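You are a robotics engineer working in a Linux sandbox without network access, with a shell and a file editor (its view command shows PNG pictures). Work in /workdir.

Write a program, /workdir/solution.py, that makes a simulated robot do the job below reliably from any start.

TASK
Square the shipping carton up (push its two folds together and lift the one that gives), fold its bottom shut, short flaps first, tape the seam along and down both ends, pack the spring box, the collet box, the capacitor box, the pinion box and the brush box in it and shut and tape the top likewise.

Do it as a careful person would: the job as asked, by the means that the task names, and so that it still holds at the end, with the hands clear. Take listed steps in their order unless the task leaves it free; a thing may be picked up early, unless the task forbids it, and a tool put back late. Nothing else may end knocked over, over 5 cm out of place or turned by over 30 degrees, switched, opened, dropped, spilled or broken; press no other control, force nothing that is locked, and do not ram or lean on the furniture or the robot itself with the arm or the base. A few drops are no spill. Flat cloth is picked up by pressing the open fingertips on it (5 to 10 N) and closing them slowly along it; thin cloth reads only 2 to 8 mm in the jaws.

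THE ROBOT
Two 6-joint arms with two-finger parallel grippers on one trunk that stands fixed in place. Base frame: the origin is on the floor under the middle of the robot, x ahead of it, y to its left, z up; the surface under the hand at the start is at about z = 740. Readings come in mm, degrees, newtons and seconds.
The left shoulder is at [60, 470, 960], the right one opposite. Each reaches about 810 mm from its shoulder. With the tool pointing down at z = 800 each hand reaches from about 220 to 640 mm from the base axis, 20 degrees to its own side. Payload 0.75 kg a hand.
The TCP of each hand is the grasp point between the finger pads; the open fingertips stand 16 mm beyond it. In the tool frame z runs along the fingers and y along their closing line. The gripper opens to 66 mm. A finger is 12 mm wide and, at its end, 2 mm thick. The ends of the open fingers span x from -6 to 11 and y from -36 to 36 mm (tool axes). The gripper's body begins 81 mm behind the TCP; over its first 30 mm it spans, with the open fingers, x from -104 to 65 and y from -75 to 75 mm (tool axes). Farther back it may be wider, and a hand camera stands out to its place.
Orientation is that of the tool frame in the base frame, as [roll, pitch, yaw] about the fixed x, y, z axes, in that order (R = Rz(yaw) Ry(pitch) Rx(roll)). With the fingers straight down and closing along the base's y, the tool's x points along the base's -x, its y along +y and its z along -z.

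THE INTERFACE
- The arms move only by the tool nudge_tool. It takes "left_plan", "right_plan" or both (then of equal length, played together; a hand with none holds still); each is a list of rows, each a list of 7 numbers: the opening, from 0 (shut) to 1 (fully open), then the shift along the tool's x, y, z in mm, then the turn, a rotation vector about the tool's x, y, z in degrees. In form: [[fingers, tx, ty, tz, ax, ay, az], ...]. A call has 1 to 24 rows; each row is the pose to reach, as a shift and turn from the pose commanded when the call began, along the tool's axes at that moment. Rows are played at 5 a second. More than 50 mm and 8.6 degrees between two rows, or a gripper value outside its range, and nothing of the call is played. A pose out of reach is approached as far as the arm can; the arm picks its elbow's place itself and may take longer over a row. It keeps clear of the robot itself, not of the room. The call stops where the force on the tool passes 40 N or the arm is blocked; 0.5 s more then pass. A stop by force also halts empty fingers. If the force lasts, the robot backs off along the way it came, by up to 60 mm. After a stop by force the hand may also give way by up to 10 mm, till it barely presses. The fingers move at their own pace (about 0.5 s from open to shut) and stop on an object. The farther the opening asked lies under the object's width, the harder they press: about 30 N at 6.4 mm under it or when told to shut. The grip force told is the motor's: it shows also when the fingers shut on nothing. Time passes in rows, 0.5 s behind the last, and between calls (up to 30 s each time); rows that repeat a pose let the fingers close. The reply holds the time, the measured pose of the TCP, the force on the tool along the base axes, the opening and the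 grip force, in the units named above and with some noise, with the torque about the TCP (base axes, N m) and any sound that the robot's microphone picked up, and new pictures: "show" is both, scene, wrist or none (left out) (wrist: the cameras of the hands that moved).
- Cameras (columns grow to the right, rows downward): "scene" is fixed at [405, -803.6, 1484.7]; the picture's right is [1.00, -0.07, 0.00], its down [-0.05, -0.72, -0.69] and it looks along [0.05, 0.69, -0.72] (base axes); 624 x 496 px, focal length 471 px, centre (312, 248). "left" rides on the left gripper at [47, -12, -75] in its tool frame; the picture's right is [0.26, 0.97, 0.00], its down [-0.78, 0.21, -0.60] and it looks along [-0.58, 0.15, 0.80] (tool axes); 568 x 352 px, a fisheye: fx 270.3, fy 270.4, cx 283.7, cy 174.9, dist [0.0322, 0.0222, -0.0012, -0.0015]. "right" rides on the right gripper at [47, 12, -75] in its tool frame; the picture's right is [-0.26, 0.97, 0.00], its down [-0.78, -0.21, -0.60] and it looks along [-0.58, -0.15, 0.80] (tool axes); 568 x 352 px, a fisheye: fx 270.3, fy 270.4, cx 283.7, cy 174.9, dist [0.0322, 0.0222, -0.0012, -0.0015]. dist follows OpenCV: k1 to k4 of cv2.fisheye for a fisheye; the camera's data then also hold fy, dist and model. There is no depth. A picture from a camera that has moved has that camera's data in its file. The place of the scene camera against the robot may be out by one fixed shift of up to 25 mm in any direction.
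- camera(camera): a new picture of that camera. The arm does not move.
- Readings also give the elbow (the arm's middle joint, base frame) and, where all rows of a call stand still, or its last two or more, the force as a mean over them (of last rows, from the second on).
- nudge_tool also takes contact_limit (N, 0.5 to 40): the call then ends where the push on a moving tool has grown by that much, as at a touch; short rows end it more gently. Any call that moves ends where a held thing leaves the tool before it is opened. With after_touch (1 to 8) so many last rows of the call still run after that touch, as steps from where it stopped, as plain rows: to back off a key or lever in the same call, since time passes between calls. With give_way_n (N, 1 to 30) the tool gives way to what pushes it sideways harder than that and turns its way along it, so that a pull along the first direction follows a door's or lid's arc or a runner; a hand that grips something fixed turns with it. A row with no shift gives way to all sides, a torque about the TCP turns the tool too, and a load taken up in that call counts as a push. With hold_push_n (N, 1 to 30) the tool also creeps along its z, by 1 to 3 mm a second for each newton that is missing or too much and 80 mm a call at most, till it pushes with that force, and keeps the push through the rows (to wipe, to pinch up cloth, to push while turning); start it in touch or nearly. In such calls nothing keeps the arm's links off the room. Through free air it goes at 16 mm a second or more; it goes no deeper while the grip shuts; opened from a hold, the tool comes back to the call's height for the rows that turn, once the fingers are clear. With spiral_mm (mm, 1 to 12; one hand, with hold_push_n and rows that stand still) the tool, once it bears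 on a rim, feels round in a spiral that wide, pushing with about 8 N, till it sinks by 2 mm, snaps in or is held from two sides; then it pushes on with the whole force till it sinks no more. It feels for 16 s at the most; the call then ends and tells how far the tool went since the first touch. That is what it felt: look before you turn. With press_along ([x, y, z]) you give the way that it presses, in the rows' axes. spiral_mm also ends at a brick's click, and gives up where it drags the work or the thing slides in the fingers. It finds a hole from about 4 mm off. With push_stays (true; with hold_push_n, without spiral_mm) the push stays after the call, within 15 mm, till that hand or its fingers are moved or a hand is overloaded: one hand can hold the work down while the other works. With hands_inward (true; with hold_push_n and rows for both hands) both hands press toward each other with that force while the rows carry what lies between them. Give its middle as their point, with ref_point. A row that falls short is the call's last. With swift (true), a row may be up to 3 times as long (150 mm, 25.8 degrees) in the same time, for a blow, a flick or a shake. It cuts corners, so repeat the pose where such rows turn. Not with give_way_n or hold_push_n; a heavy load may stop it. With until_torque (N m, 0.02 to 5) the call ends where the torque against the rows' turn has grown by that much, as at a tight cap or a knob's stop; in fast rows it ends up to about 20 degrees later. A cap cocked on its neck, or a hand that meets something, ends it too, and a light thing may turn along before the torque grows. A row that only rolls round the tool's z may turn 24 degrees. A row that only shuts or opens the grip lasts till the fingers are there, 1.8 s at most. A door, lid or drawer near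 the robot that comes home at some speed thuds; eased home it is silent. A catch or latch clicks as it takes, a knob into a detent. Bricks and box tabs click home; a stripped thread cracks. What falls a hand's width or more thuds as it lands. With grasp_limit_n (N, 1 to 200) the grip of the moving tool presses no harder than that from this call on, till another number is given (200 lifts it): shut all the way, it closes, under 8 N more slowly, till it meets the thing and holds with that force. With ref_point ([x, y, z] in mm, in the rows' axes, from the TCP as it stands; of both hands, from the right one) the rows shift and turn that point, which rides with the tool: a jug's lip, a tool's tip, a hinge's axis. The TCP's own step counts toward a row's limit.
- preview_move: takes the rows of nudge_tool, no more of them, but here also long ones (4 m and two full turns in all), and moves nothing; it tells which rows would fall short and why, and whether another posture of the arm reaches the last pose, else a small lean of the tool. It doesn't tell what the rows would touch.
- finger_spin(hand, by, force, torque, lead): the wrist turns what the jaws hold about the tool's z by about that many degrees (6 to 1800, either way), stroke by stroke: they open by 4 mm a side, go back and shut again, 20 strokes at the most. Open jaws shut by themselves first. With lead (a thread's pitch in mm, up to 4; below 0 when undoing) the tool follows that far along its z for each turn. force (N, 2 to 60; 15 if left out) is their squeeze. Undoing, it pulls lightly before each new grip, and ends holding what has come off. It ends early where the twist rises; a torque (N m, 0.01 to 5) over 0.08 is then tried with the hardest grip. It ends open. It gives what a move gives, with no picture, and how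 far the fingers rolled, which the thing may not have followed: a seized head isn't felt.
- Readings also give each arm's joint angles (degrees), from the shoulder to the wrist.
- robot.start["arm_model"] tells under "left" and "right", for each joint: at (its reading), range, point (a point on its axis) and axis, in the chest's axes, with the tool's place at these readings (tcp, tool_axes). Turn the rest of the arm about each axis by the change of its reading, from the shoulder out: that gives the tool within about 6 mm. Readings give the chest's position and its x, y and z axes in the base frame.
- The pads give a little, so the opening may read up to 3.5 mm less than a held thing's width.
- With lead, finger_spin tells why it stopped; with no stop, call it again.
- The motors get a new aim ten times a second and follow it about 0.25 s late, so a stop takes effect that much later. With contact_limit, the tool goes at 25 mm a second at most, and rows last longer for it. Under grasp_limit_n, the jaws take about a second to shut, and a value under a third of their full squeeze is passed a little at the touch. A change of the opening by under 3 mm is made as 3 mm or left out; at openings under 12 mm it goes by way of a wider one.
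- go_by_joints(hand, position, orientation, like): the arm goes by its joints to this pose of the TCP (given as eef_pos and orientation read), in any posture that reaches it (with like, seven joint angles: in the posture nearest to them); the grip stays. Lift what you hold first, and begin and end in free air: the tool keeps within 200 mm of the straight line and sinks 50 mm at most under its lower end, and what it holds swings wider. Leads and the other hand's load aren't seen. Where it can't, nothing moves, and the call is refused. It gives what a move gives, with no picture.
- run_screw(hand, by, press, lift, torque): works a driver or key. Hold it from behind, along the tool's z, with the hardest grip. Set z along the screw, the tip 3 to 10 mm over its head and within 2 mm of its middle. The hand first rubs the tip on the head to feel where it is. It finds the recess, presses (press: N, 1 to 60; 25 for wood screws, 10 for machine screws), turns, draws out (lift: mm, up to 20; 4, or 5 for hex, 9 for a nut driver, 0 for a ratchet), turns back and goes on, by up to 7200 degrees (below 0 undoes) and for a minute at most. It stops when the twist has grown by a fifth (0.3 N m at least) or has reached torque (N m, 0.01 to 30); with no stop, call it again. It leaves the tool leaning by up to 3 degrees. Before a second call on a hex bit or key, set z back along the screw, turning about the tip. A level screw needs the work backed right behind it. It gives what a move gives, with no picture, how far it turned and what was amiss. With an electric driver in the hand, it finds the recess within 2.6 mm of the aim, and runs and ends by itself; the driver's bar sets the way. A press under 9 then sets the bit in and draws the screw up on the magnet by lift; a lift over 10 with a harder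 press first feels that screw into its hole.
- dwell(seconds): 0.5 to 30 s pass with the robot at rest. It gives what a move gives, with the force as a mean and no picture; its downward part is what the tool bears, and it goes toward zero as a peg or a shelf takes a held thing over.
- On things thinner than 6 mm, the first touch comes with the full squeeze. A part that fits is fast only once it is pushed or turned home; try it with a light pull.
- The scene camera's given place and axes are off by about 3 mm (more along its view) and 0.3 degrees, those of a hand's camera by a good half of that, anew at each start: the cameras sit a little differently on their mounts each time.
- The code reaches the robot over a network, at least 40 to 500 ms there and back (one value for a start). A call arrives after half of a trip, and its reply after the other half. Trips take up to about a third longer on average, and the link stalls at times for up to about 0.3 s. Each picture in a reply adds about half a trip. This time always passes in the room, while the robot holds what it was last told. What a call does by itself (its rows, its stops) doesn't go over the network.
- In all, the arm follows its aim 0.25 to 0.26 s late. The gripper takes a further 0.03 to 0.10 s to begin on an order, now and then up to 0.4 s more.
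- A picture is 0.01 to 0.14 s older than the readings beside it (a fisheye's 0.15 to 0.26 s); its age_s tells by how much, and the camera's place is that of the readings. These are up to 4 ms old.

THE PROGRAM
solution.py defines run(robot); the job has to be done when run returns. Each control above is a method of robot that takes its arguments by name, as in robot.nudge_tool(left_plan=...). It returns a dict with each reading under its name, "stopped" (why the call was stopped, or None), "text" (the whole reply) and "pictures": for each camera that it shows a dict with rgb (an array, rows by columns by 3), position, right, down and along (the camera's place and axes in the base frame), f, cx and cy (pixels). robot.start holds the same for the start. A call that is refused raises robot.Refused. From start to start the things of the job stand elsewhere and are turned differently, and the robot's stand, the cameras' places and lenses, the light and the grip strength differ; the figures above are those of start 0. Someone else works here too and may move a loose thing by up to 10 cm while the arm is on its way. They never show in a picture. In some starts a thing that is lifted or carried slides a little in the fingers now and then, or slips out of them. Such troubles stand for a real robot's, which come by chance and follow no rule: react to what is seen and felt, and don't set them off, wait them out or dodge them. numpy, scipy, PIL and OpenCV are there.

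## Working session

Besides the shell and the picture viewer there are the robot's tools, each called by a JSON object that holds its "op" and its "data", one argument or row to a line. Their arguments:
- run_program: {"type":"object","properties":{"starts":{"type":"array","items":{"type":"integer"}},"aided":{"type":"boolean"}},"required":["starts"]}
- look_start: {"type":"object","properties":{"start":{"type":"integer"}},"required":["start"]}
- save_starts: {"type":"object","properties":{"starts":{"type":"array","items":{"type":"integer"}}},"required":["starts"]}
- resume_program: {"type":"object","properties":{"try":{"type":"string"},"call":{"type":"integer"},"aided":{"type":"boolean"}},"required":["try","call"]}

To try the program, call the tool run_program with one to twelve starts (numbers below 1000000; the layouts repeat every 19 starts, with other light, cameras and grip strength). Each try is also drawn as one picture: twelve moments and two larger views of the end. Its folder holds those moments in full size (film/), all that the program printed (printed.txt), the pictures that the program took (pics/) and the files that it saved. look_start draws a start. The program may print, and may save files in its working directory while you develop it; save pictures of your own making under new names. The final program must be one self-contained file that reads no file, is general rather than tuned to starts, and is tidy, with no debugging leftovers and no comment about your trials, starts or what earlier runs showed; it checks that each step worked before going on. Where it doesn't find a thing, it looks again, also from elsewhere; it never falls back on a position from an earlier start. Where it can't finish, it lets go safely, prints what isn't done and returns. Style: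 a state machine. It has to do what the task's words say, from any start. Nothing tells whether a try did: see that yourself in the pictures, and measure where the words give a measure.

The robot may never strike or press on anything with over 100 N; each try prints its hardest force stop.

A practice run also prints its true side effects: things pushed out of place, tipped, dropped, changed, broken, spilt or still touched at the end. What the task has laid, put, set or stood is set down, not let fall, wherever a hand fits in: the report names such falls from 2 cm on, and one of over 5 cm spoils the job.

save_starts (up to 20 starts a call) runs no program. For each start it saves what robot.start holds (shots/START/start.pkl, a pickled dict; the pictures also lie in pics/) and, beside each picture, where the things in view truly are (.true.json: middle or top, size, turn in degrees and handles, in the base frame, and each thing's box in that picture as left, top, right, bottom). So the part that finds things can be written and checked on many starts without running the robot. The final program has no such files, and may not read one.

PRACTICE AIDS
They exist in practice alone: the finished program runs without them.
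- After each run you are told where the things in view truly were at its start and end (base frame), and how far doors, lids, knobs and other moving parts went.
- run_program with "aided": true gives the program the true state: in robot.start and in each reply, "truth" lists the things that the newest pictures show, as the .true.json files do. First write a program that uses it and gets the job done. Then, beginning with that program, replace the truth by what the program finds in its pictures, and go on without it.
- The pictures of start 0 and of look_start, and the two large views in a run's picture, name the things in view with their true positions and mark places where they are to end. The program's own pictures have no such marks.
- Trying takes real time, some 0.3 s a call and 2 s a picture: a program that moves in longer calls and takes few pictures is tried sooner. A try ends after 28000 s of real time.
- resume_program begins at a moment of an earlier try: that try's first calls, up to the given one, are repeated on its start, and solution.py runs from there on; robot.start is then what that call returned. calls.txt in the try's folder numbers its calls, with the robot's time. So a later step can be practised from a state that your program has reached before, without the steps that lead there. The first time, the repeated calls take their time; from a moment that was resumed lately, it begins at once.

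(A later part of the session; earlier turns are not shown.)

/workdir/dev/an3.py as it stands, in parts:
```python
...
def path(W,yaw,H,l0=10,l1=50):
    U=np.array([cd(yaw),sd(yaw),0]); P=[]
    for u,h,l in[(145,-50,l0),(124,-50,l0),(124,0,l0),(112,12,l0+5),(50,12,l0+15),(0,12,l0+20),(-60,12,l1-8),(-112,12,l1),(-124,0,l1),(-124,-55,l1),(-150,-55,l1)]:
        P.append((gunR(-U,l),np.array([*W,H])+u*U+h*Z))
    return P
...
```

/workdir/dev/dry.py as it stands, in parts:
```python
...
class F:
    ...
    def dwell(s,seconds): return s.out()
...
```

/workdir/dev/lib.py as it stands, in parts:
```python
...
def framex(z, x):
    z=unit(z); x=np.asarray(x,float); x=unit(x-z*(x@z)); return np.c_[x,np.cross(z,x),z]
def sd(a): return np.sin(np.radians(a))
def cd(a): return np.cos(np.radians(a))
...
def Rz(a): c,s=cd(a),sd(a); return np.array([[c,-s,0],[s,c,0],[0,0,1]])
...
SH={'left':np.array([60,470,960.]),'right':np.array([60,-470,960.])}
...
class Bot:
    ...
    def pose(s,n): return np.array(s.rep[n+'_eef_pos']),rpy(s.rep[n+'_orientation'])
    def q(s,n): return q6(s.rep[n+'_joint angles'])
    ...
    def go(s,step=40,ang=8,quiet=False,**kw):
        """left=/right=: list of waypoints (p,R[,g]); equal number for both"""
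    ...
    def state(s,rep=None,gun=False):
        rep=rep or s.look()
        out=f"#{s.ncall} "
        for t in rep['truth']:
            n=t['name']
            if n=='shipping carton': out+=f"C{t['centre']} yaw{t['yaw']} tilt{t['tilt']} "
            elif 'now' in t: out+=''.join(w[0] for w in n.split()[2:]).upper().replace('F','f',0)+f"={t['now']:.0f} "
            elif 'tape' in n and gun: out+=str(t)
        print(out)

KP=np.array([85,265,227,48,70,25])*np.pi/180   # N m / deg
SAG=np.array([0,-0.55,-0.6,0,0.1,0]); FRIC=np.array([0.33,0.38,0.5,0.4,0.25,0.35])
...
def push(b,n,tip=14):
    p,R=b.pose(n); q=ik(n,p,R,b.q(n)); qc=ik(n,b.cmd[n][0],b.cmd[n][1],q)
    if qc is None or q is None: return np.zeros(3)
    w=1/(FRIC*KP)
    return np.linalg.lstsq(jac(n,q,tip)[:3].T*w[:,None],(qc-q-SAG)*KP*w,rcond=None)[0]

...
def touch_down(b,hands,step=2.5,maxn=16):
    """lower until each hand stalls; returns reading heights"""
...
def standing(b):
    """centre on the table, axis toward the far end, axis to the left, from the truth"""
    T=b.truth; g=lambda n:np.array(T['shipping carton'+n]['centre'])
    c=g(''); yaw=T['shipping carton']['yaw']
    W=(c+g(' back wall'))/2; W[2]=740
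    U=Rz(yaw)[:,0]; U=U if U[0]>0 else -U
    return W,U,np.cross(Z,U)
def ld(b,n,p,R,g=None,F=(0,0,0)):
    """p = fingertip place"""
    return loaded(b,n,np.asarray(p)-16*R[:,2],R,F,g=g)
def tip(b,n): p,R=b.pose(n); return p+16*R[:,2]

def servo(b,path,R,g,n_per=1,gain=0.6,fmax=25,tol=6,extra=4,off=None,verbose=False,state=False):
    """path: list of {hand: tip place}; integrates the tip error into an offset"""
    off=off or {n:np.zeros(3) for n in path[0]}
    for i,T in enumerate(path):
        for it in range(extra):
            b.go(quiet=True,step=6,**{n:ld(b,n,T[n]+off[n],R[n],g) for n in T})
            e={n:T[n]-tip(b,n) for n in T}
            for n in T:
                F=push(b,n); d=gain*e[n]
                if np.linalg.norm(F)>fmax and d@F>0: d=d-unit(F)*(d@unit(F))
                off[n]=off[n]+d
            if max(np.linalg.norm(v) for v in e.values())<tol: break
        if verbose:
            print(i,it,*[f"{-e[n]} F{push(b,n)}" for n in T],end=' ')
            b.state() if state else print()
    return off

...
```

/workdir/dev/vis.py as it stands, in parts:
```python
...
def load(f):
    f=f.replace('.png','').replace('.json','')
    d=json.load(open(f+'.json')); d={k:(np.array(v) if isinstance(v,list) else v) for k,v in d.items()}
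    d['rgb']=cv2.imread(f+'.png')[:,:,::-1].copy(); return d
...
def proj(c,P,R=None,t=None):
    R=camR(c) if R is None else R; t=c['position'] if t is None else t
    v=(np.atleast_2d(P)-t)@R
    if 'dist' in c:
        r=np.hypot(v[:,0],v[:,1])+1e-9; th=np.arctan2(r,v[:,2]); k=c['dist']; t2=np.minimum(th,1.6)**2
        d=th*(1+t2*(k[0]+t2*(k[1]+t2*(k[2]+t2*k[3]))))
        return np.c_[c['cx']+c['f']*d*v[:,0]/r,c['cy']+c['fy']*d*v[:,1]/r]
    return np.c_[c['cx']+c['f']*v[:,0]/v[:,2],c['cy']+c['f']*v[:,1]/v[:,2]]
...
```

{"op": "resume_program", "data": {
  "try": "runs/035_start18",
  "call": 168,
  "aided": true
}}

```text
start 18: the program ran to its end; ended at 331 s after 68 calls; force stops 0; side effects: none; picture: runs/045_start18/film.png
truly, at the start (base frame, mm): shipping carton middle [463.0, -45.0, 742.0], turned -90.0 degrees; spring box middle [440.0, 269.0, 753.0], turned -82.0 degrees; shipping carton inside top [421.0, -45.0, 818.0], turned -90.0 degrees; collet box middle [370.0, 283.0, 755.0], turned -106.0 degrees; capacitor box middle [462.0, 148.0, 756.0], turned -169.0 degrees; pinion box middle [515.0, 281.0, 758.0], turned -7.0 degrees; brush box middle [593.0, 277.0, 752.0], turned 98.0 degrees; shipping carton front bottom flap middle [377.0, -44.0, 742.0], turned to 0.0 degrees (shut 90.0, open 0.0); shipping carton back bottom flap middle [376.0, -194.0, 751.0], turned to 0.0 degrees (shut 90.0, open 0.0); shipping carton left bottom flap middle [381.0, -9.0, 748.0], turned to 0.0 degrees (shut 90.0, open 0.0); shipping carton right bottom flap middle [380.0, -229.0, 744.0], turned to -0.0 degrees (shut 90.0, open 0.0); shipping carton left wall middle [463.0, -10.0, 748.0], turned to 2.0 degrees (shut 90.0, open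 0.0); shipping carton back wall middle [462.0, -195.0, 751.0], turned to 178.0 degrees (shut 90.0, open 0.0); shipping carton right wall middle [462.0, -230.0, 744.0], turned to 2.0 degrees (shut 90.0, open 0.0); shipping carton front top flap middle [550.0, -45.0, 742.0], turned to 0.0 degrees (shut 90.0, open 0.0); shipping carton left top flap middle [546.0, -10.0, 748.0], turned to 0.0 degrees (shut 90.0, open 0.0)
truly, at the end (base frame, mm): shipping carton middle [404.0, -245.0, 864.0], turned 2.0 degrees; spring box middle [440.0, 269.0, 753.0], turned -82.0 degrees; shipping carton inside top [402.0, -169.0, 906.0], turned 2.0 degrees; collet box middle [370.0, 283.0, 755.0], turned -106.0 degrees; capacitor box middle [466.0, 166.0, 756.0], turned 173.0 degrees; pinion box middle [515.0, 281.0, 758.0], turned -7.0 degrees; brush box middle [593.0, 277.0, 752.0], turned 98.0 degrees; shipping carton front bottom flap middle [404.0, -218.0, 939.0], turned to 45.6 degrees (shut 90.0, open 0.0); shipping carton back bottom flap middle [401.0, -103.0, 949.0], turned to 17.2 degrees (shut 90.0, open 0.0); shipping carton left bottom flap middle [329.0, -171.0, 910.0], turned to 86.7 degrees (shut 90.0, open 0.0); shipping carton right bottom flap middle [476.0, -166.0, 911.0], turned to 86.3 degrees (shut 90.0, open 0.0); shipping carton back wall middle [401.0, -92.0, 864.0], turned to 90.3 degrees (shut 90.0, open 0.0); shipping carton left wall middle [291.0, -172.0, 864.0], turned to 89.7 degrees (shut 90.0, open 0.0); shipping carton right wall middle [514.0, -165.0, 864.0], turned to 89.7 degrees (shut 90.0, open 0.0); shipping carton front top flap middle [404.0, -245.0, 778.0], turned to 1.3 degrees (shut 90.0, open 0.0); shipping carton back top flap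 middle [401.0, -91.0, 778.0], turned to -1.0 degrees (shut 90.0, open 0.0)
truly, parts that move: shipping carton front bottom flap turns from 90 (shut) to 0 (open) degrees: 0 at the start, -2 to 78.9 on the way, 45.6 at the end; shipping carton back bottom flap turns from 90 (shut) to 0 (open) degrees: 0 at the start, -1.4 to 38.7 on the way, 17.2 at the end; shipping carton left bottom flap turns from 90 (shut) to 0 (open) degrees: 0 at the start, 0 to 88.7 on the way, 86.7 at the end; shipping carton right bottom flap turns from 90 (shut) to 0 (open) degrees: -0 at the start, -0 to 90.3 on the way, 86.3 at the end; shipping carton left wall turns from 90 (shut) to 0 (open) degrees: 2 at the start, 2 to 91.3 on the way, 89.7 at the end; shipping carton back wall turns from 90 (shut) to 0 (open) degrees: 178 at the start, 88.7 to 178 on the way, 90.3 at the end; shipping carton right wall turns from 90 (shut) to 0 (open) degrees: 2 at the start, 2 to 91.3 on the way, 89.7 at the end; shipping carton front top flap turns from 90 (shut) to 0 (open) degrees: 0 at the start, -0.5 to 8 on the way, 1.3 at the end
   placed right [-0.3 -0.4  0.5] # 172 it 2
   z {'right': array([971.5, 968.9, 966.1, 963.1, 960.9, 958.6, 956.6, 955.7])} # 181
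#184 C[393.0, -168.0, 864.0] yaw-21.0 tilt90 FBF=-0 RBF=80 LBF=83 BBF=-1 RW=87 LW=87 BW=93 FTF=-0 RTF=-0 
[423.5 -97.5 740. ] [ 0.9 -0.4  0. ]
#188 C[393.0, -168.0, 864.0] yaw-21.0 tilt90 BBF=-1 FBF=-0 BW=93 RBF=80 LBF=83 LW=87 RW=87 BTF=0 FTF=-0 
#230 C[410.0, -246.0, 864.0] yaw2.0 tilt90 BBF=19 BW=89 RBF=89 FBF=78 LBF=89 RW=91 LW=91 BTF=-2 RTF=-0 
#233 C[411.0, -246.0, 864.0] yaw2.0 tilt90 BBF=19 BW=89 RBF=90 FBF=79 LBF=89 RW=91 BTF=-2 LW=91 RTF=-0 
#236 C[404.0, -245.0, 864.0] yaw2.0 tilt90 FBF=46 BBF=17 LBF=87 RBF=86 BW=90 LW=90 RW=90 BTF=-1 FTF=1 
(array([ 402.5, -168.5,  740. ]), array([1., 0., 0.]), array([-0.,  1.,  0.])) [ 37.8  32.   59.7  44.4  61.7 -78.9] [ 25.3  -9.1 115.   50.   44.7 -72. ]
```

```bash
cd /workdir/dev; cat > an4.py <<'E'
from lib import *
import sys
lg=pickle.load(open(f'/workdir/runs/{sys.argv[1]}/log.pkl','rb'))
W=np.array(eval(sys.argv[4])); yaw=float(sys.argv[5]); B=Rz(yaw)
class S(Bot):
    def __init__(s): pass
for e in lg:
    if int(sys.argv[2])<=e['n']<=int(sys.argv[3]) and 'left_eef_pos' in e['rep']:
        b=S(); b.rep=e['rep']; b.cmd=e['cmd']
        print(e['n'],*[f"{n[0]} {(B.T@(tip(b,n)-W)).round()} F{(B.T@push(b,n)).round()} c{(B.T@(b.cmd[n][0]-b.pose(n)[0])).round()}" for n in SH],(e['rep']['stopped'] or '')[:30])
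E
python3 an4.py 045_start18 187 215 "[423.5,-97.5,912.5]" -21
```

```text
187 l [  2. 102.  78.] F[ 3. -2. -5.] c[-0. -1. -6.] r [   4. -100.   75.] F[  4.  11. -10.] c[-2.  0. -5.] 
189 l [ 1. 87. 71.] F[ 2. -3. -4.] c[ 0. -5.  1.] r [  1. -85.  68.] F[  3.   9. -10.] c[0. 4. 2.] 
190 l [ 3. 86. 70.] F[ 3. -4. -5.] c[-3. -6. -3.] r [  2. -82.  67.] F[  3.  10. -10.] c[-1.  3. -0.] 
191 l [ 4. 85. 68.] F[ 3. -4. -5.] c[-5. -8. -6.] r [  3. -81.  67.] F[  3.   8. -10.] c[-3.  1. -4.] 
192 l [ 2. 85. 62.] F[ 2. -4. -4.] c[-6. -9. -3.] r [  2. -81.  65.] F[ 2.  6. -9.] c[-4.  0. -4.] 
193 l [ 2. 81. 57.] F[ 3. -6. -5.] c[ -6. -17.   1.] r [ -1. -77.  56.] F[  3.  11. -10.] c[-2.  6.  3.] 
194 l [ 3. 79. 60.] F[ 4. -8. -6.] c[ -9. -20.   1.] r [  1. -74.  60.] F[  2.  11. -10.] c[-3.  6.  3.] 
195 l [ 3. 77. 60.] F[ 4. -8. -6.] c[-10. -22.   2.] r [  1. -73.  61.] F[ 2.  9. -9.] c[-3.  6.  3.] 
196 l [ 3. 76. 60.] F[ 2. -8. -5.] c[-12. -23.   3.] r [  1. -73.  61.] F[ 2. 10. -9.] c[-4.  6.  4.] 
197 l [ 4. 71. 62.] F[  3. -10.  -7.] c[-15. -29.   1.] r [  1. -65.  62.] F[  3.  14. -11.] c[-4.  7.  3.] 
198 l [ 4. 69. 62.] F[  5. -12.  -7.] c[-17. -31.   0.] r [  1. -64.  62.] F[  3.  14. -11.] c[-5.  7.  2.] 
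199 l [ 5. 68. 63.] F[  6. -13.  -7.] c[-20. -34.  -1.] r [  1. -64.  62.] F[  3.  15. -11.] c[-6.  7.  1.] 
200 l [ 6. 67. 62.] F[  3. -12.  -6.] c[-23. -36.  -2.] r [  2. -63.  63.] F[  3.  16. -12.] c[-7.  7. -1.] 
201 l [ 8. 68. 62.] F[  6. -17.  -9.] c[-29. -45.  -4.] r [  5. -62.  58.] F[  4.  23. -14.] c[-11.  12.   1.] 
202 l [10. 68. 60.] F[  4. -17.  -8.] c[-35. -51.  -4.] r [  2. -59.  58.] F[  3.  20. -13.] c[-11.  10.   2.] 
203 l [ 8. 66. 55.] F[  3. -18.  -7.] c[-39. -56.   1.] r [  2. -59.  58.] F[  3.  21. -12.] c[-12.  12.   3.] 
204 l [ 3. 59. 60.] F[  4. -18.  -7.] c[-39. -54.  -2.] r [  1. -59.  57.] F[  2.  19. -11.] c[-13.  12.   5.] 
205 l [-27.  14.  59.] F[ 4. -8. -6.] c[-12. -17.  -3.] r [ -6. -47.  58.] F[ 2. 13. -9.] c[-7.  8.  3.] 
206 l [-29.  15.  60.] F[ 2. -0. -5.] c[ 6.  5. -5.] r [ -5. -45.  60.] F[-0.  4. -7.] c[-4.  3.  0.] 
207 l [-6. 45. 52.] F[ 0. -1. -4.] c[-0. -4.  1.] r [ -5. -45.  61.] F[ 0.  1. -6.] c[-1. -0. -2.] 
208 l [-4. 46. 55.] F[ 0. -1. -4.] c[ 2. -1.  0.] r [ -3. -46.  62.] F[ 2.  2. -8.] c[ 0. -3. -6.] 
209 l [ 2. 47. 54.] F[ 1. -2. -4.] c[-2. -5. -1.] r [ -2. -44.  57.] F[  3.   4. -11.] c[ 1. -3. -7.] 
210 l [ 3. 45. 49.] F[ 3. -5. -6.] c[ -4. -11.  -1.] r [ -2. -39.  49.] F[  4.   8. -13.] c[ 2. -1. -7.] 
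211 l [ 3. 43. 48.] F[ 3. -6. -6.] c[ -6. -13.  -1.] r [ -2. -39.  48.] F[  3.   6. -11.] c[ 3. -1. -6.] 
212 l [ 5. 37. 45.] F[ 5. -8. -7.] c[ -9. -16.  -3.] r [  2. -35.  40.] F[  3.  10. -11.] c[ 1.  3. -3.] 
213 l [ 6. 36. 45.] F[ 3. -7. -6.] c[-13. -18.  -5.] r [  4. -35.  39.] F[  2.   8. -10.] c[-2.  4. -0.] 
214 l [ 7. 35. 45.] F[ 2. -7. -6.] c[-17. -20.  -5.] r [  4. -35.  39.] F[  1.  10. -10.] c[-5.  6.  2.] 
215 l [ 5. 36. 44.] F[ 0. -7. -6.] c[-20. -22.  -5.] r [  4. -34.  39.] F[ 1.  9. -8.] c[-7.  7.  4.] 
```

View /workdir/runs/045_start18/film.png

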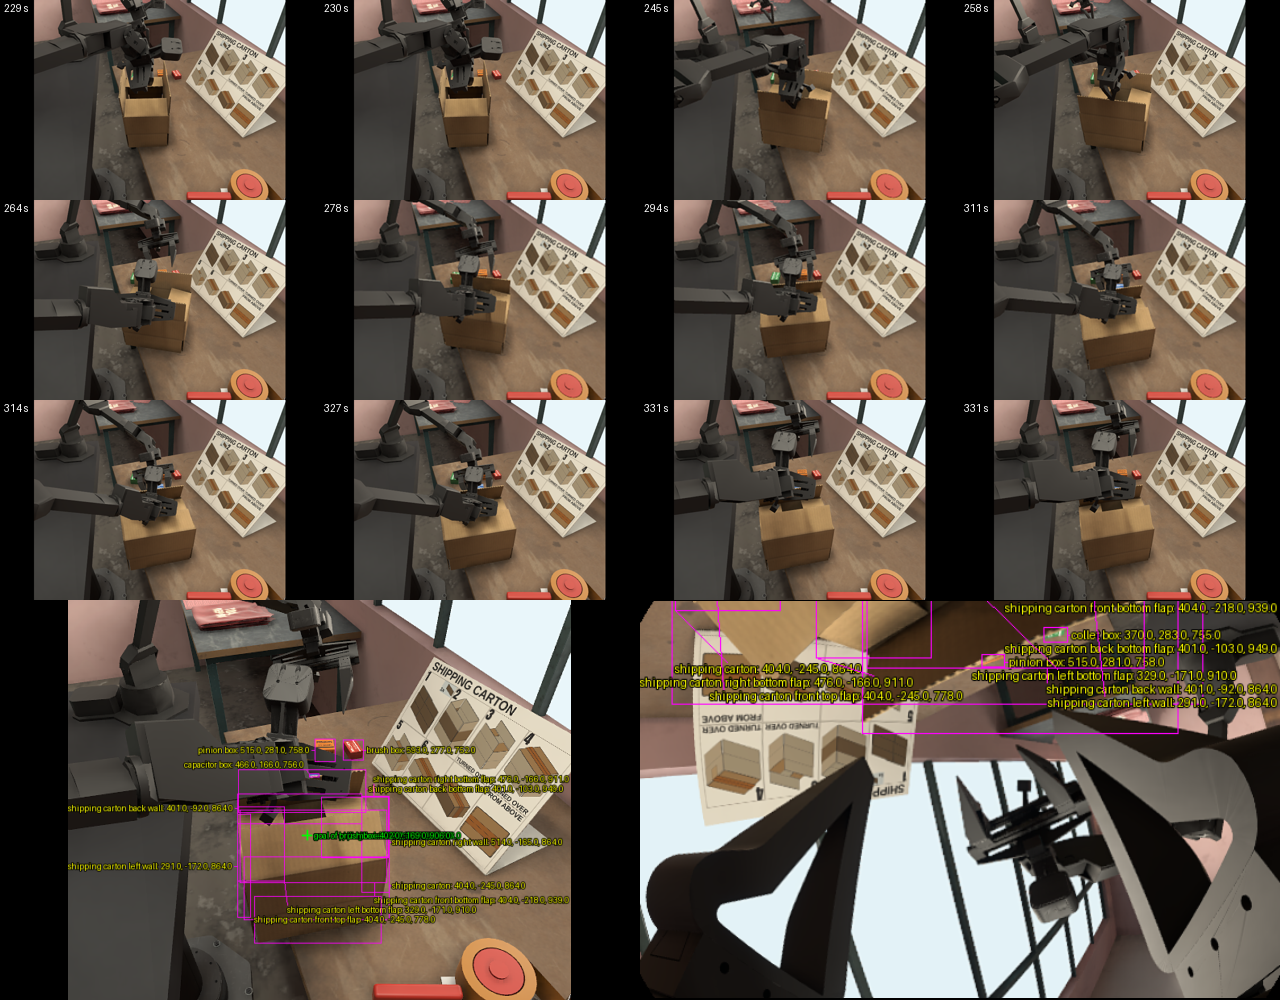

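```bash
cd /workdir
cat > solution.py <<'E'
import sys; sys.path.insert(0,'/workdir/dev')
from lib import *
def run(robot):
    b=Bot(robot,('036_start18',190))
    W,U,L=standing(b); print(W,U)
    H=172.5; S={'left':1,'right':-1}
    RR=lambda L,a:{n:framex(-Z*cd(a)-s*L*sd(a),-Z) for n,s in S.items()}
    R=RR(L,78)
    T=lambda n,d,h: W+S[n]*L*(77-d)+(H+h)*Z
    b.go(quiet=True,**{n:ld(b,n,T(n,-25,58),R[n],1) for n in S}); print(b.q('left'),b.q('right'))
    arc=lambda a,r=58,o=6:{n:T(n,r*sd(a)-o*cd(a),r*cd(a)+o*sd(a)) for n in S}
    off=servo(b,[arc(a) for a in (0,10,18,24,30,36,44,52,60,68,76,84,92)],R,1,verbose=True,state=True)
    b.go(quiet=True,**{n:(b.cmd[n][0]-5*Z,None) for n in S}); b.dwell(10); b.state()
    b.go(quiet=True,step=8,**{n:ld(b,n,T(n,40,50),R[n]) for n in S})
    b.go(quiet=True,**{n:ld(b,n,T(n,-30,50),R[n]) for n in S}); b.state()
    W,U,L=standing(b); print(W,U)
    b.go(quiet=True,**{n:ld(b,n,T(n,-30,-45),R[n]) for n in S})
    servo(b,[{n:T(n,d,-45) for n in S} for d in(-15,-6)],R,1,tol=3); b.state()
    def hold(W,yaw,dz,f):
        L=Rz(yaw)[:,1]; R=RR(L,78)
        return {n:ld(b,n,W+s*L*77+(H-45+dz)*Z,R[n],1,-f*s*L) for n,s in S.items()}
    b.go(quiet=True,step=5,**hold(W,0,0,8)); b.state()
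    W2=np.array([430,-130,740.])
    for k,dz in((0,25),(.25,25),(.5,25),(.75,25),(1,25),(1,-5)):
        b.go(quiet=True,step=8,ang=3,**hold(W+(W2-W)*k,-20*k,dz,8)); print(*[push(b,n) for n in S],end=''); b.state()
    b.go(quiet=True,step=5,**hold(W2,-20,0,0)); b.state()
    L=Rz(-20)[:,1]
    b.go(quiet=True,step=10,**{n:(b.cmd[n][0]+25*s*L,None) for n,s in S.items()}); b.state()
    print(standing(b))
E
python3 dev/dry.py
```

```text
dry ok
```

{"op": "resume_program", "data": {
  "try": "runs/036_start18",
  "call": 190,
  "aided": true
}}

```text
start 18: the program crashed; ended at 329 s after 44 calls; force stops 10, the hardest at 40 N; side effects: sp carton is still touched; sp carton back bottom is still touched; sp carton front bottom is still touched; picture: runs/046_start18/film.png
truly, at the start (base frame, mm): shipping carton middle [463.0, -45.0, 742.0], turned -90.0 degrees; spring box middle [440.0, 269.0, 753.0], turned -82.0 degrees; shipping carton inside top [421.0, -45.0, 818.0], turned -90.0 degrees; collet box middle [370.0, 283.0, 755.0], turned -106.0 degrees; capacitor box middle [462.0, 148.0, 756.0], turned -169.0 degrees; pinion box middle [515.0, 281.0, 758.0], turned -7.0 degrees; brush box middle [593.0, 277.0, 752.0], turned 98.0 degrees; shipping carton front bottom flap middle [377.0, -44.0, 742.0], turned to 0.0 degrees (shut 90.0, open 0.0); shipping carton back bottom flap middle [376.0, -194.0, 751.0], turned to 0.0 degrees (shut 90.0, open 0.0); shipping carton left bottom flap middle [381.0, -9.0, 748.0], turned to 0.0 degrees (shut 90.0, open 0.0); shipping carton right bottom flap middle [380.0, -229.0, 744.0], turned to -0.0 degrees (shut 90.0, open 0.0); shipping carton left wall middle [463.0, -10.0, 748.0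], turned to 2.0 degrees (shut 90.0, open 0.0); shipping carton back wall middle [462.0, -195.0, 751.0], turned to 178.0 degrees (shut 90.0, open 0.0); shipping carton right wall middle [462.0, -230.0, 744.0], turned to 2.0 degrees (shut 90.0, open 0.0); shipping carton front top flap middle [550.0, -45.0, 742.0], turned to 0.0 degrees (shut 90.0, open 0.0); shipping carton left top flap middle [546.0, -10.0, 748.0], turned to 0.0 degrees (shut 90.0, open 0.0)
truly, at the end (base frame, mm): shipping carton middle [460.0, -207.0, 864.0], turned 2.0 degrees; spring box middle [440.0, 269.0, 753.0], turned -82.0 degrees; shipping carton inside top [458.0, -130.0, 906.0], turned 2.0 degrees; collet box middle [370.0, 283.0, 755.0], turned -106.0 degrees; pinion box middle [515.0, 281.0, 758.0], turned -7.0 degrees; brush box middle [593.0, 277.0, 752.0], turned 98.0 degrees; shipping carton back bottom flap middle [451.0, -61.0, 949.0], turned to 11.9 degrees (shut 90.0, open 0.0); shipping carton front bottom flap middle [459.0, -176.0, 934.0], turned to 54.5 degrees (shut 90.0, open 0.0); shipping carton back wall middle [451.0, -53.0, 864.0], turned to 88.5 degrees (shut 90.0, open 0.0); shipping carton left bottom flap middle [382.0, -132.0, 911.0], turned to 86.2 degrees (shut 90.0, open 0.0); shipping carton right bottom flap middle [529.0, -128.0, 909.0], turned to 88.4 degrees (shut 90.0, open 0.0); shipping carton left wall middle [344.0, -134.0, 864.0], turned to 91.5 degrees (shut 90.0, open 0.0); shipping carton back top flap middle [451.0, -55.0, 778.0], turned to 2.2 degrees (shut 90.0, open 0.0); shipping carton right wall middle [567.0, -126.0, 864.0], turned to 91.5 degrees (shut 90.0, open 0.0); shipping carton left top flap middle [344.0, -134.0, 781.0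], turned to 0.0 degrees (shut 90.0, open 0.0); shipping carton front top flap middle [461.0, -211.0, 778.0], turned to -6.1 degrees (shut 90.0, open 0.0)
truly, parts that move: shipping carton front bottom flap turns from 90 (shut) to 0 (open) degrees: 0 at the start, -1.1 to 60.7 on the way, 54.5 at the end; shipping carton back bottom flap turns from 90 (shut) to 0 (open) degrees: 0 at the start, -1.4 to 24.1 on the way, 11.9 at the end; shipping carton left bottom flap turns from 90 (shut) to 0 (open) degrees: 0 at the start, 0 to 88.8 on the way, 86.2 at the end; shipping carton right bottom flap turns from 90 (shut) to 0 (open) degrees: -0 at the start, -0 to 88.4 on the way, 88.4 at the end; shipping carton left wall turns from 90 (shut) to 0 (open) degrees: 2 at the start, 2 to 91.5 on the way, 91.5 at the end; shipping carton back wall turns from 90 (shut) to 0 (open) degrees: 178 at the start, 88.5 to 178 on the way, 88.5 at the end; shipping carton right wall turns from 90 (shut) to 0 (open) degrees: 2 at the start, 2 to 91.5 on the way, 91.5 at the end; shipping carton front top flap turns from 90 (shut) to 0 (open) degrees: 0 at the start, -6.9 to 8 on the way, -6.1 at the end
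 from after th
#230 t=319.6 r at [ 437.6 -128.1  976. ] d=[0. 0. 0.] r=[0. 0. 0.] F=[-2.9 -2.9  4.4] op=65.9 stopped in row 10 (right hand): the force on the tool passed its limit at 40 N (the readings are from after th
#231 t=322.3 l at [440.  -42.5 947.3] d=[0. 0. 0.] r=[0. 0. 0.] F=[-0.5  2.3  0.8] op=65.6 stopped in row 10 (right hand): the force on the tool passed its limit at 40 N (the readings are from after th
#231 t=322.3 r at [ 439.  -128.8  977.9] d=[0. 0. 0.] r=[0. 0. 0.] F=[-3.4 -2.2  3.5] op=65.9 stopped in row 10 (right hand): the force on the tool passed its limit at 40 N (the readings are from after th
10 3 [12.   6.1 11.8] F[-0.1  0.  -1.9] [12.3 -4.2 46.5] F[-0.1 -0.2 -1.5] #232 C[456.0, -208.0, 864.0] yaw2.0 tilt90 BBF=12 FBF=55 BW=89 LBF=86 RBF=88 LW=91 BTF=2 LTF=0 FTF=-7 RTF=-0 
#233 t=325.6 l at [442.4 -41.3 947. ] d=[0. 0. 0.] r=[0. 0. 0.] F=[-1.6  2.1 -0.6] op=65.9 stopped in row 10 (right hand): the force on the tool passed its limit at 40 N (the readings are from after th
#233 t=325.6 r at [ 441.2 -131.5  978.7] d=[0. 0. 0.] r=[0. 0. 0.] F=[-0.8 -2.2  2.4] op=65.9 stopped in row 10 (right hand): the force on the tool passed its limit at 40 N (the readings are from after th
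#234 t=328.4 l at [443.9 -40.5 947.1] d=[0. 0. 0.] r=[0. 0. 0.] F=[-2.7  3.7  0.5] op=65.9 stopped in row 11 (right hand): the force on the tool passed its limit at 40 N (the readings are from after th
#234 t=328.4 r at [ 443.6 -134.3  980. ] d=[0. 0. 0.] r=[0. 0. 0.] F=[-1.2 -3.6  3.7] op=65.9 stopped in row 11 (right hand): the force on the tool passed its limit at 40 N (the readings are from after th
Traceback (most recent call last):
  File "solution.py", line 12, in run
    off=servo(b,[arc(a) for a in (0,10,18,24,30,36,44,52,60,68,76,84,92)],R,1,verbose=True,state=True)
  File "/workdir/dev/lib.py", line 252, in servo
    b.go(quiet=True,step=6,**{n:ld(b,n,T[n]+off[n],R[n],g) for n in T})
    ~~~~^^^^^^^^^^^^^^^^^^^^^^^^^^^^^^^^^^^^^^^^^^^^^^^^^^^^^^^^^^^^^^^
  File "/workdir/dev/lib.py", line 104, in go
    if not inlim(q2): raise RuntimeError(f'out of reach {n} {p} {q2}')
                      ^^^^^^^^^^^^^^^^^^^^^^^^^^^^^^^^^^^^^^^^^^^^^^^^
RuntimeError: out of reach right [ 376.  -109.4  672.1] [  27.8   70.   100.4  117.1   74.5 -172.6]
```

```bash
cd /workdir/dev; python3 an4.py 046_start18 190 224 "[421,-95,912.5]" -1; grep -o "#[0-9]* C\[.*" ../runs/046_start18/printed.txt | head -12 | cut -c1-100
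```

```text
191 l [  6. 109.  61.] F[-0.  1.  3.] c[2. 1. 6.] r [  7. -91.  60.] F[ 0. -1.  3.] c[ 1. -1.  5.] 
192 l [ 7. 95. 55.] F[ 1. -2.  1.] c[ 2. -4. 12.] r [  6. -77.  57.] F[2. 3. 1.] c[3. 3. 8.] 
194 l [ 8. 85. 56.] F[ 1. -3.  0.] c[-0. -7. 13.] r [  8. -68.  57.] F[3. 5. 1.] c[1. 6. 9.] 
196 l [12. 79. 56.] F[ 1. -6.  0.] c[ -5. -11.  14.] r [ 11. -62.  56.] F[2. 7. 1.] c[-3. 10.  9.] 
197 l [13. 77. 56.] F[ 2. -8.  1.] c[ -9. -12.  14.] r [ 12. -60.  56.] F[2. 9. 1.] c[-6. 12. 10.] 
198 l [13. 76. 56.] F[ 1. -8.  1.] c[-12. -13.  15.] r [ 13. -59.  56.] F[ 2. 10.  1.] c[-10.  14.  11.] 
199 l [12. 75. 55.] F[ 1. -8.  2.] c[-15. -14.  16.] r [ 12. -59.  56.] F[ 2. 12. -0.] c[-13.  15.  12.] 
201 l [11. 72. 55.] F[  1. -11.   1.] c[-17. -17.  16.] r [ 11. -54.  54.] F[ 2. 13.  0.] c[-14.  18.  12.] 
202 l [11. 71. 55.] F[  3. -14.   1.] c[-20. -19.  17.] r [ 11. -54.  54.] F[ 2. 15. -1.] c[-16.  20.  14.] 
204 l [13. 70. 55.] F[  4. -18.  -0.] c[-24. -26.  15.] r [ 14. -54.  53.] F[ 5. 22. -2.] c[-22.  28.  13.] 
205 l [15. 69. 55.] F[  5. -22.  -1.] c[-30. -30.  14.] r [ 17. -53.  53.] F[ 4. 24. -2.] c[-29.  33.  13.] 
206 l [15. 67. 54.] F[  5. -24.  -1.] c[-34. -32.  14.] r [ 16. -53.  53.] F[ 4. 27. -2.] c[-34.  38.  14.] 
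207 l [14. 64. 54.] F[  4. -24.  -0.] c[-38. -33.  13.] r [ 11. -52.  52.] F[ 3. 27. -2.] c[-35.  37.  15.] 
209 l [-20.  35.  56.] F[ 0. -6. -1.] c[ -8. -10.   9.] r [-21. -15.  58.] F[ 0.  5. -1.] c[-7.  7.  7.] 
210 l [-17.  38.  49.] F[-2.  3.  2.] c[ 4. -1. 12.] r [-22. -17.  59.] F[ 1. -4. -2.] c[ 9. -6.  2.] 
211 l [-3. 49. 49.] F[-2.  3.  2.] c[ 5. -1. 12.] r [ -5. -28.  56.] F[ 1. -5. -3.] c[10. -8. -1.] 
212 l [ 3. 53. 50.] F[-2.  4.  2.] c[ 5. -0. 13.] r [  3. -35.  53.] F[ 1. -4. -4.] c[10. -8. -1.] 
214 l [ 6. 50. 45.] F[-0.  1.  1.] c[ 4. -2. 14.] r [  6. -34.  46.] F[ 3. -1. -4.] c[ 9. -5.  0.] 
216 l [ 9. 46. 41.] F[ 1. -2.  1.] c[ 2. -4. 13.] r [ 10. -30.  43.] F[ 4.  3. -5.] c[ 6. -2. -3.] 
218 l [ 8. 40. 34.] F[ 1. -2.  1.] c[ 2. -5. 13.] r [ 10. -22.  44.] F[ 4.  4. -8.] c[  4.  -2. -11.] 
219 l [ 8. 39. 34.] F[-0. -1.  1.] c[ 1. -5. 13.] r [ 11. -20.  44.] F[  4.   3. -10.] c[  1.  -3. -17.] 
220 l [ 8. 39. 34.] F[ 1. -3.  1.] c[-0. -5. 13.] r [ 11. -19.  45.] F[  2.   1. -10.] c[ -1.  -4. -23.] 
221 l [ 7. 37. 35.] F[ 0. -1.  1.] c[ 0. -3. 13.] r [ 10. -19.  45.] F[  2.   1. -13.] c[ -3.  -6. -30.] 
223 l [ 5. 35. 26.] F[ 2. -3.  2.] c[ 2. -5. 14.] r [ 10. -16.  50.] F[  4.   3. -18.] c[ -4.  -5. -48.] stopped in row 3 (right hand):
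224 l [ 7. 33. 32.] F[ 1. -2.  0.] c[ 1. -4.  9.] r [ 11. -15.  52.] F[  4.   4. -22.] c[ -6.  -6. -64.] stopped in row 11 (right hand)
#193 C[423.0, -163.0, 864.0] yaw-1.0 tilt90 BBF=-1 FBF=-1 BW=93 RBF=80 LBF=83 LW=87 BTF=0 FTF=0 LTF=
#195 C[425.0, -166.0, 864.0] yaw-1.0 tilt90 BBF=2 FBF=2 BW=92 LBF=83 RBF=80 LW=88 BTF=0 FTF=0 LTF=0 
#200 C[429.0, -169.0, 864.0] yaw-3.0 tilt90 BBF=12 FBF=14 BW=91 RBF=80 LBF=83 LW=89 BTF=0 FTF=0 LTF=
#203 C[427.0, -170.0, 864.0] yaw-3.0 tilt90 BBF=15 FBF=20 BW=90 RBF=81 LBF=83 LW=90 BTF=0 FTF=0 LTF=
#208 C[425.0, -175.0, 866.0] yaw-5.0 tilt91 BBF=24 FBF=29 BW=90 RBF=84 LBF=85 RW=90 LW=90 BTF=-0 FTF
#213 C[437.0, -232.0, 863.0] yaw5.0 tilt89 BBF=8 FBF=50 LBF=88 RBF=86 BW=92 LW=88 BTF=-1 FTF=8 LTF=0
#215 C[441.0, -236.0, 863.0] yaw5.0 tilt89 BBF=8 FBF=58 LBF=89 RBF=86 BW=92 LW=88 BTF=-1 FTF=8 LTF=0
#217 C[444.0, -235.0, 864.0] yaw4.0 tilt90 BBF=8 FBF=59 LBF=89 RBF=86 BW=92 LW=88 BTF=0 FTF=6 LTF=0 
#222 C[445.0, -223.0, 864.0] yaw4.0 tilt90 BBF=8 FBF=61 BW=92 LBF=89 RBF=87 LW=88 BTF=4 FTF=-2 LTF=0
#227 C[449.0, -213.0, 864.0] yaw3.0 tilt90 BBF=11 FBF=57 BW=90 LBF=88 RBF=88 LW=90 RW=90 BTF=3 LTF=0
#232 C[456.0, -208.0, 864.0] yaw2.0 tilt90 BBF=12 FBF=55 BW=89 LBF=86 RBF=88 LW=91 BTF=2 LTF=0 FTF=-
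```

```bash
cd /workdir/dev; cat ortho.py; ls ../view | head -40; ls ../shots/7/pics ../shots
```

```text
import sys; sys.path.insert(0,'/workdir/dev')
from vis import *
def ortho(c,O,ex,ey,xr,yr,s=3):
    xs=np.arange(xr[0],xr[1],1/s); ys=np.arange(yr[1],yr[0],-1/s)
    P=O+xs[None,:,None]*ex+ys[:,None,None]*ey
    uv=proj(c,P.reshape(-1,3)).reshape(len(ys),len(xs),2).astype(np.float32)
    im=cv2.remap(c['rgb'],uv[...,0],uv[...,1],cv2.INTER_CUBIC)
    for x in range(int(np.ceil(xr[0]/20))*20,xr[1],20):
        for y in range(int(np.ceil(yr[0]/20))*20,yr[1],20):
            cv2.circle(im,(int((x-xr[0])*s),int((yr[1]-y)*s)),2 if x%100 or y%100 else 4,(0,255,0),-1)
    return im
if __name__=='__main__':
    G=np.array([552,-537,794.]); gx=Rz(14)[:,0]; gy=np.cross(Z,gx)
    ims=[ortho(load('runs/018_start13/pics/'+f),G,gx,gy,(-170,170),(-70,80),2.5) for f in ('002_right','006_right','011_right','000_scene')]
    cv2.imwrite('view/a.png',np.vstack([np.hstack(ims[:2]),np.hstack(ims[2:])])[:,:,::-1])
a.png
b.png
m0.png
m12.png
m18.png
m6.png
s0.png
../shots:
0
1
10
11
12
13
14
15
16
17
18
2
3
4
5
6
7
8
9

../shots/7/pics:
000_left.json
000_left.png
000_left.true.json
000_right.json
000_right.png
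000_right.true.json
000_scene.json
000_scene.png
000_scene.true.json
```

```bash
cd /workdir; cat > dev/an5.py <<'E'
import sys; sys.path.insert(0,'/workdir/dev')
from vis import *
ims=[]
for s in range(19):
    c=load(f'shots/{s}/pics/000_scene')
    xs=np.arange(820,150,-2.6); ys=np.arange(420,-780,-2.6)
    P=np.stack([xs[:,None]+0*ys,ys+0*xs[:,None],np.full((len(xs),len(ys)),745.)],-1)
    uv=proj(c,P.reshape(-1,3)).reshape(len(xs),len(ys),2).astype(np.float32)
    im=cv2.remap(c['rgb'],uv[...,0],uv[...,1],cv2.INTER_LINEAR)
    for x in range(200,801,100):
        for y in range(-700,401,100): cv2.circle(im,(int((420-y)/2.6),int((820-x)/2.6)),2 if (x,y)!=(400,0) else 4,(0,255,0),-1)
    cv2.putText(im,str(s),(5,25),0,0.9,(255,255,0),2); ims.append(im)
ims.append(ims[0]*0)
cv2.imwrite('view/a.png',np.vstack([np.hstack(ims[i:i+4]) for i in range(0,20,4)])[:,:,::-1])
E
python3 dev/an5.py
```

```text
(no output)
```

View /workdir/view/a.png

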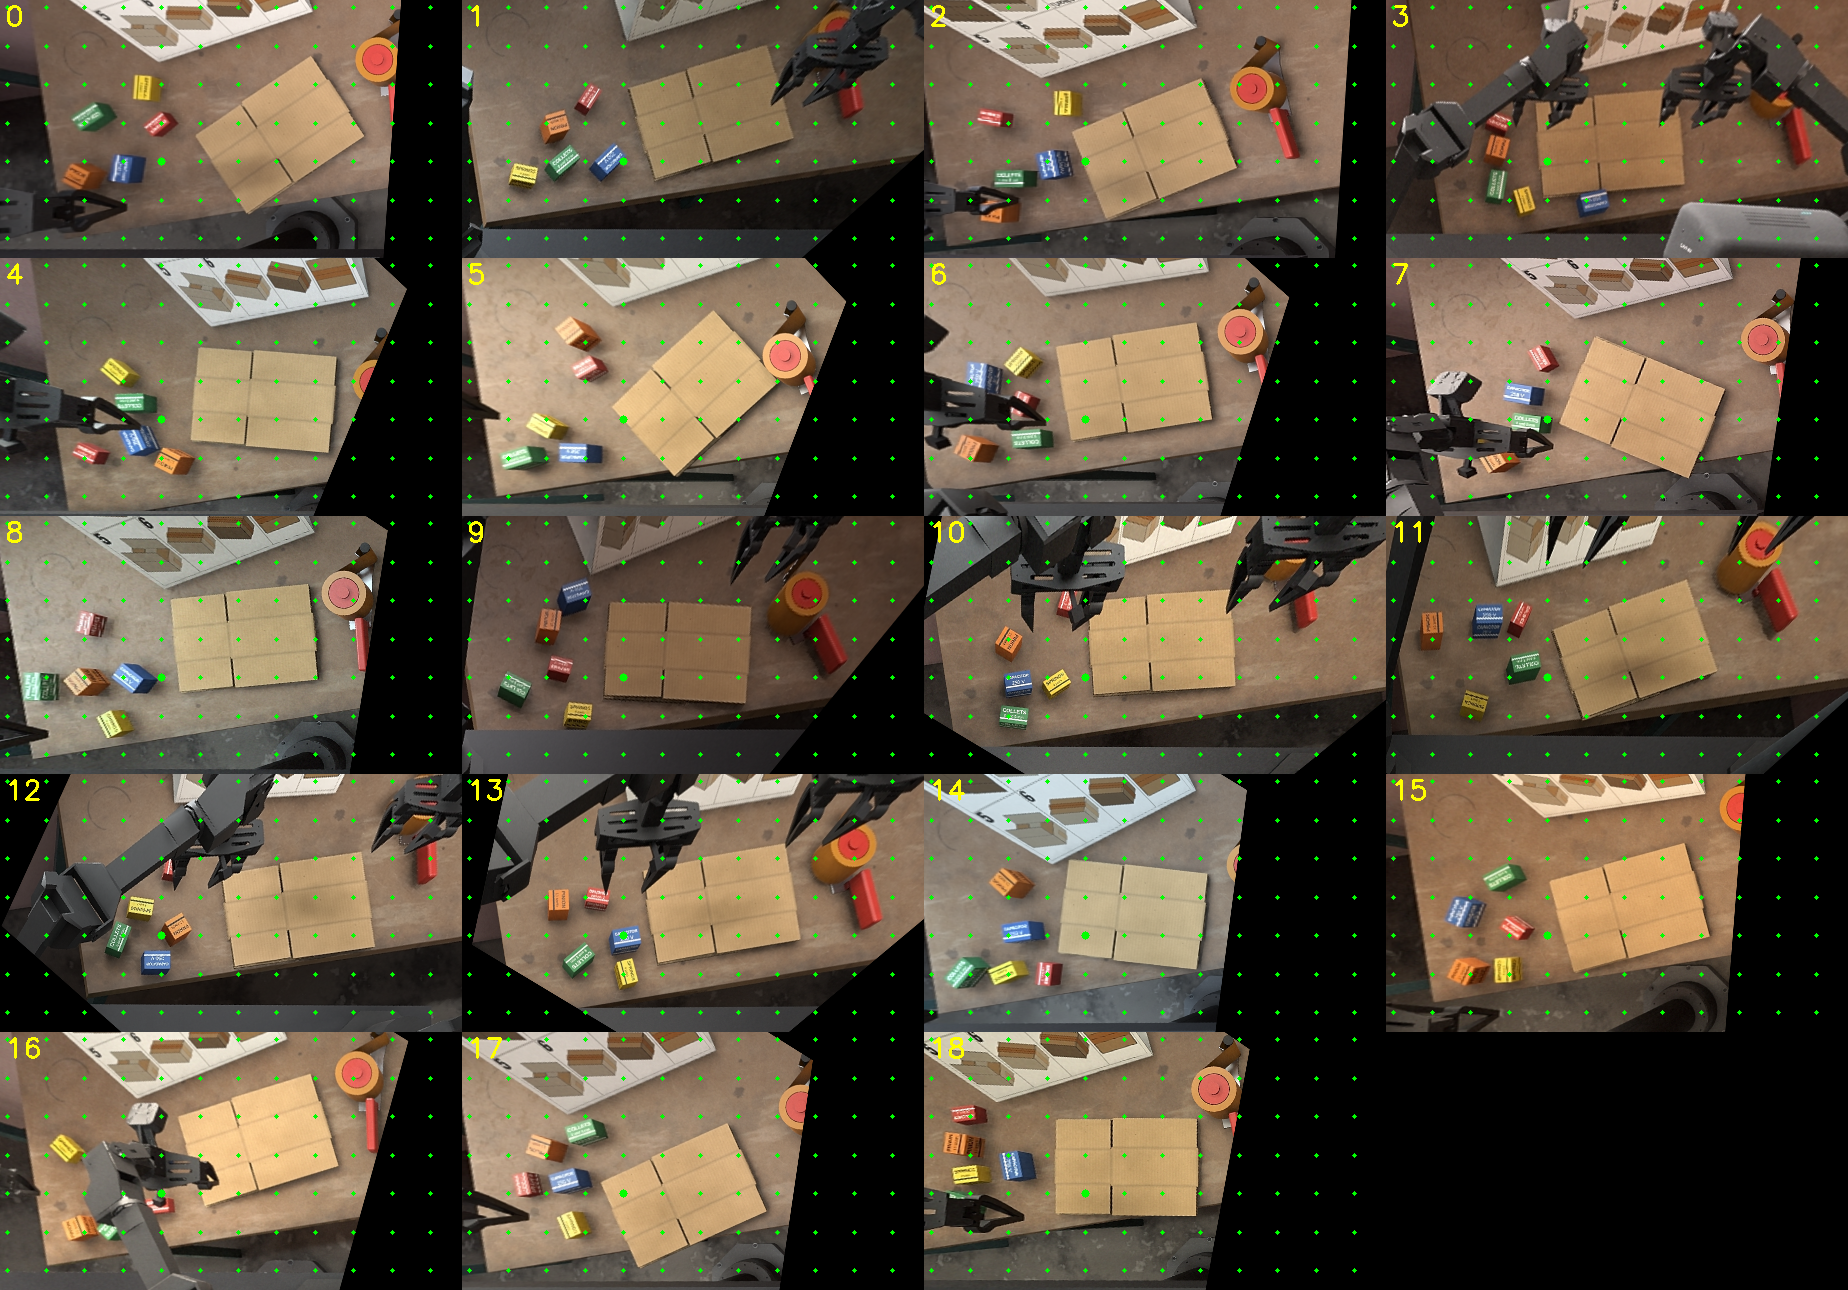

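```bash
cd /workdir; cat > solution.py <<'E'
import sys; sys.path.insert(0,'/workdir/dev')
from lib import *
def run(robot):
    b=Bot(robot,('030_start18',124))
    p,R=b.cmd['right'][:2]; R2=Rz(16)@R
    b.go(quiet=True,step=15,ang=5,right=[(p+35*Z,None),([362,-196,p[2]+35],R2),([362,-196,p[2]+22],None)])
    touch_down(b,['right'],step=4)
    b.go(quiet=True,right=[(None,None,0.3),(None,None,0.4),(None,None,0.4)])
    b.go(quiet=True,step=15,right=(b.cmd['right'][0]+130*Z,None)); b.state()
    W,U,L=standing(b); print(W,U)
    H=168.5; S={'left':-1,'right':1}
    RR=lambda k:{'left':framex(-Z+U*0.35-L*k,L),'right':framex(-Z-U*0.15+L*k,-L)}
    T=lambda n,d,h,l=0: W+S[n]*(U*(110-d)+l*L)+(H+h)*Z
    R=RR(0.65)
    b.go(quiet=True,**{n:ld(b,n,T(n,-25,130),R[n],0) for n in S})
    b.go(quiet=True,**{n:ld(b,n,T(n,-25,60),R[n],0) for n in S}); b.state()
    arc=lambda a,r=56,o=5,l=0:{n:T(n,r*sd(a)-o*cd(a),r*cd(a)+o*sd(a),l) for n in S}
    off=servo(b,[arc(a) for a in (0,12,24,36,48)],R,0,verbose=True,state=True)
    for a,k,l,r in((60,.55,4,56),(75,.45,8,56),(90,.38,12,54),(105,.33,14,52),(120,.3,15,52),(132,.3,15,52),(140,.3,15,52),(148,.3,15,52)):
        R=RR(k); off=servo(b,[arc(a,r,5,l)],R,0,off=off,verbose=True,state=True,fmax=18,extra=3)
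    b.dwell(15); b.state()
    b.go(quiet=True,step=8,**{n:ld(b,n,T(n,42,5,12),R[n]) for n in S})
    b.go(quiet=True,**{n:ld(b,n,T(n,30,110),RR(0.6)[n]) for n in S}); b.state()
    print(standing(b))
E
python3 - <<'E'
import re
s=open('/workdir/dev/lib.py').read()
s=s.replace('''            elif 'now' in t: out+=''.join(w[0] for w in n.split()[2:]).upper().replace('F','f',0)+f"={t['now']:.0f} "''','''            elif 'now' in t: J[''.join(w[0] for w in n.split()[2:]).upper()]=t['now']''')
s=s.replace('''        out=f"#{s.ncall} "\n''','''        out=f"#{s.ncall} "; J={}\n''')
s=s.replace('''        print(out)\n\nKP''','''        g=lambda *k:'/'.join(f"{J[a]:.0f}" if a in J else '-' for a in k)
        print(out+'w'+g('LW')+' sB'+g('LBF','RBF')+' lB'+g('FBF','BBF')+' sT'+g('LTF','RTF')+' lT'+g('FTF','BTF'))\n\nKP''')
s=s.replace('''out+=f"C{t['centre']} yaw{t['yaw']} tilt{t['tilt']} "''','''out+="C%d,%d,%d"%tuple(t['centre'])+f" y{t['yaw']:.0f} t{t['tilt']} "''')
s=s.replace('''f"{-e[n]} F{push(b,n)}"''','''f"{(-e[n]).round().astype(int)} F{push(b,n).round().astype(int)}"''')
open('/workdir/dev/lib.py','w').write(s)
E
python3 dev/dry.py
```

```text
DRY FAIL TypeError("unsupported operand type(s) for *: 'NoneType' and 'float'") [(15, 'b.go(quiet=True,**{n:ld(b,n,T(n,-25,130),R[n],0) for n in S})')]
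```

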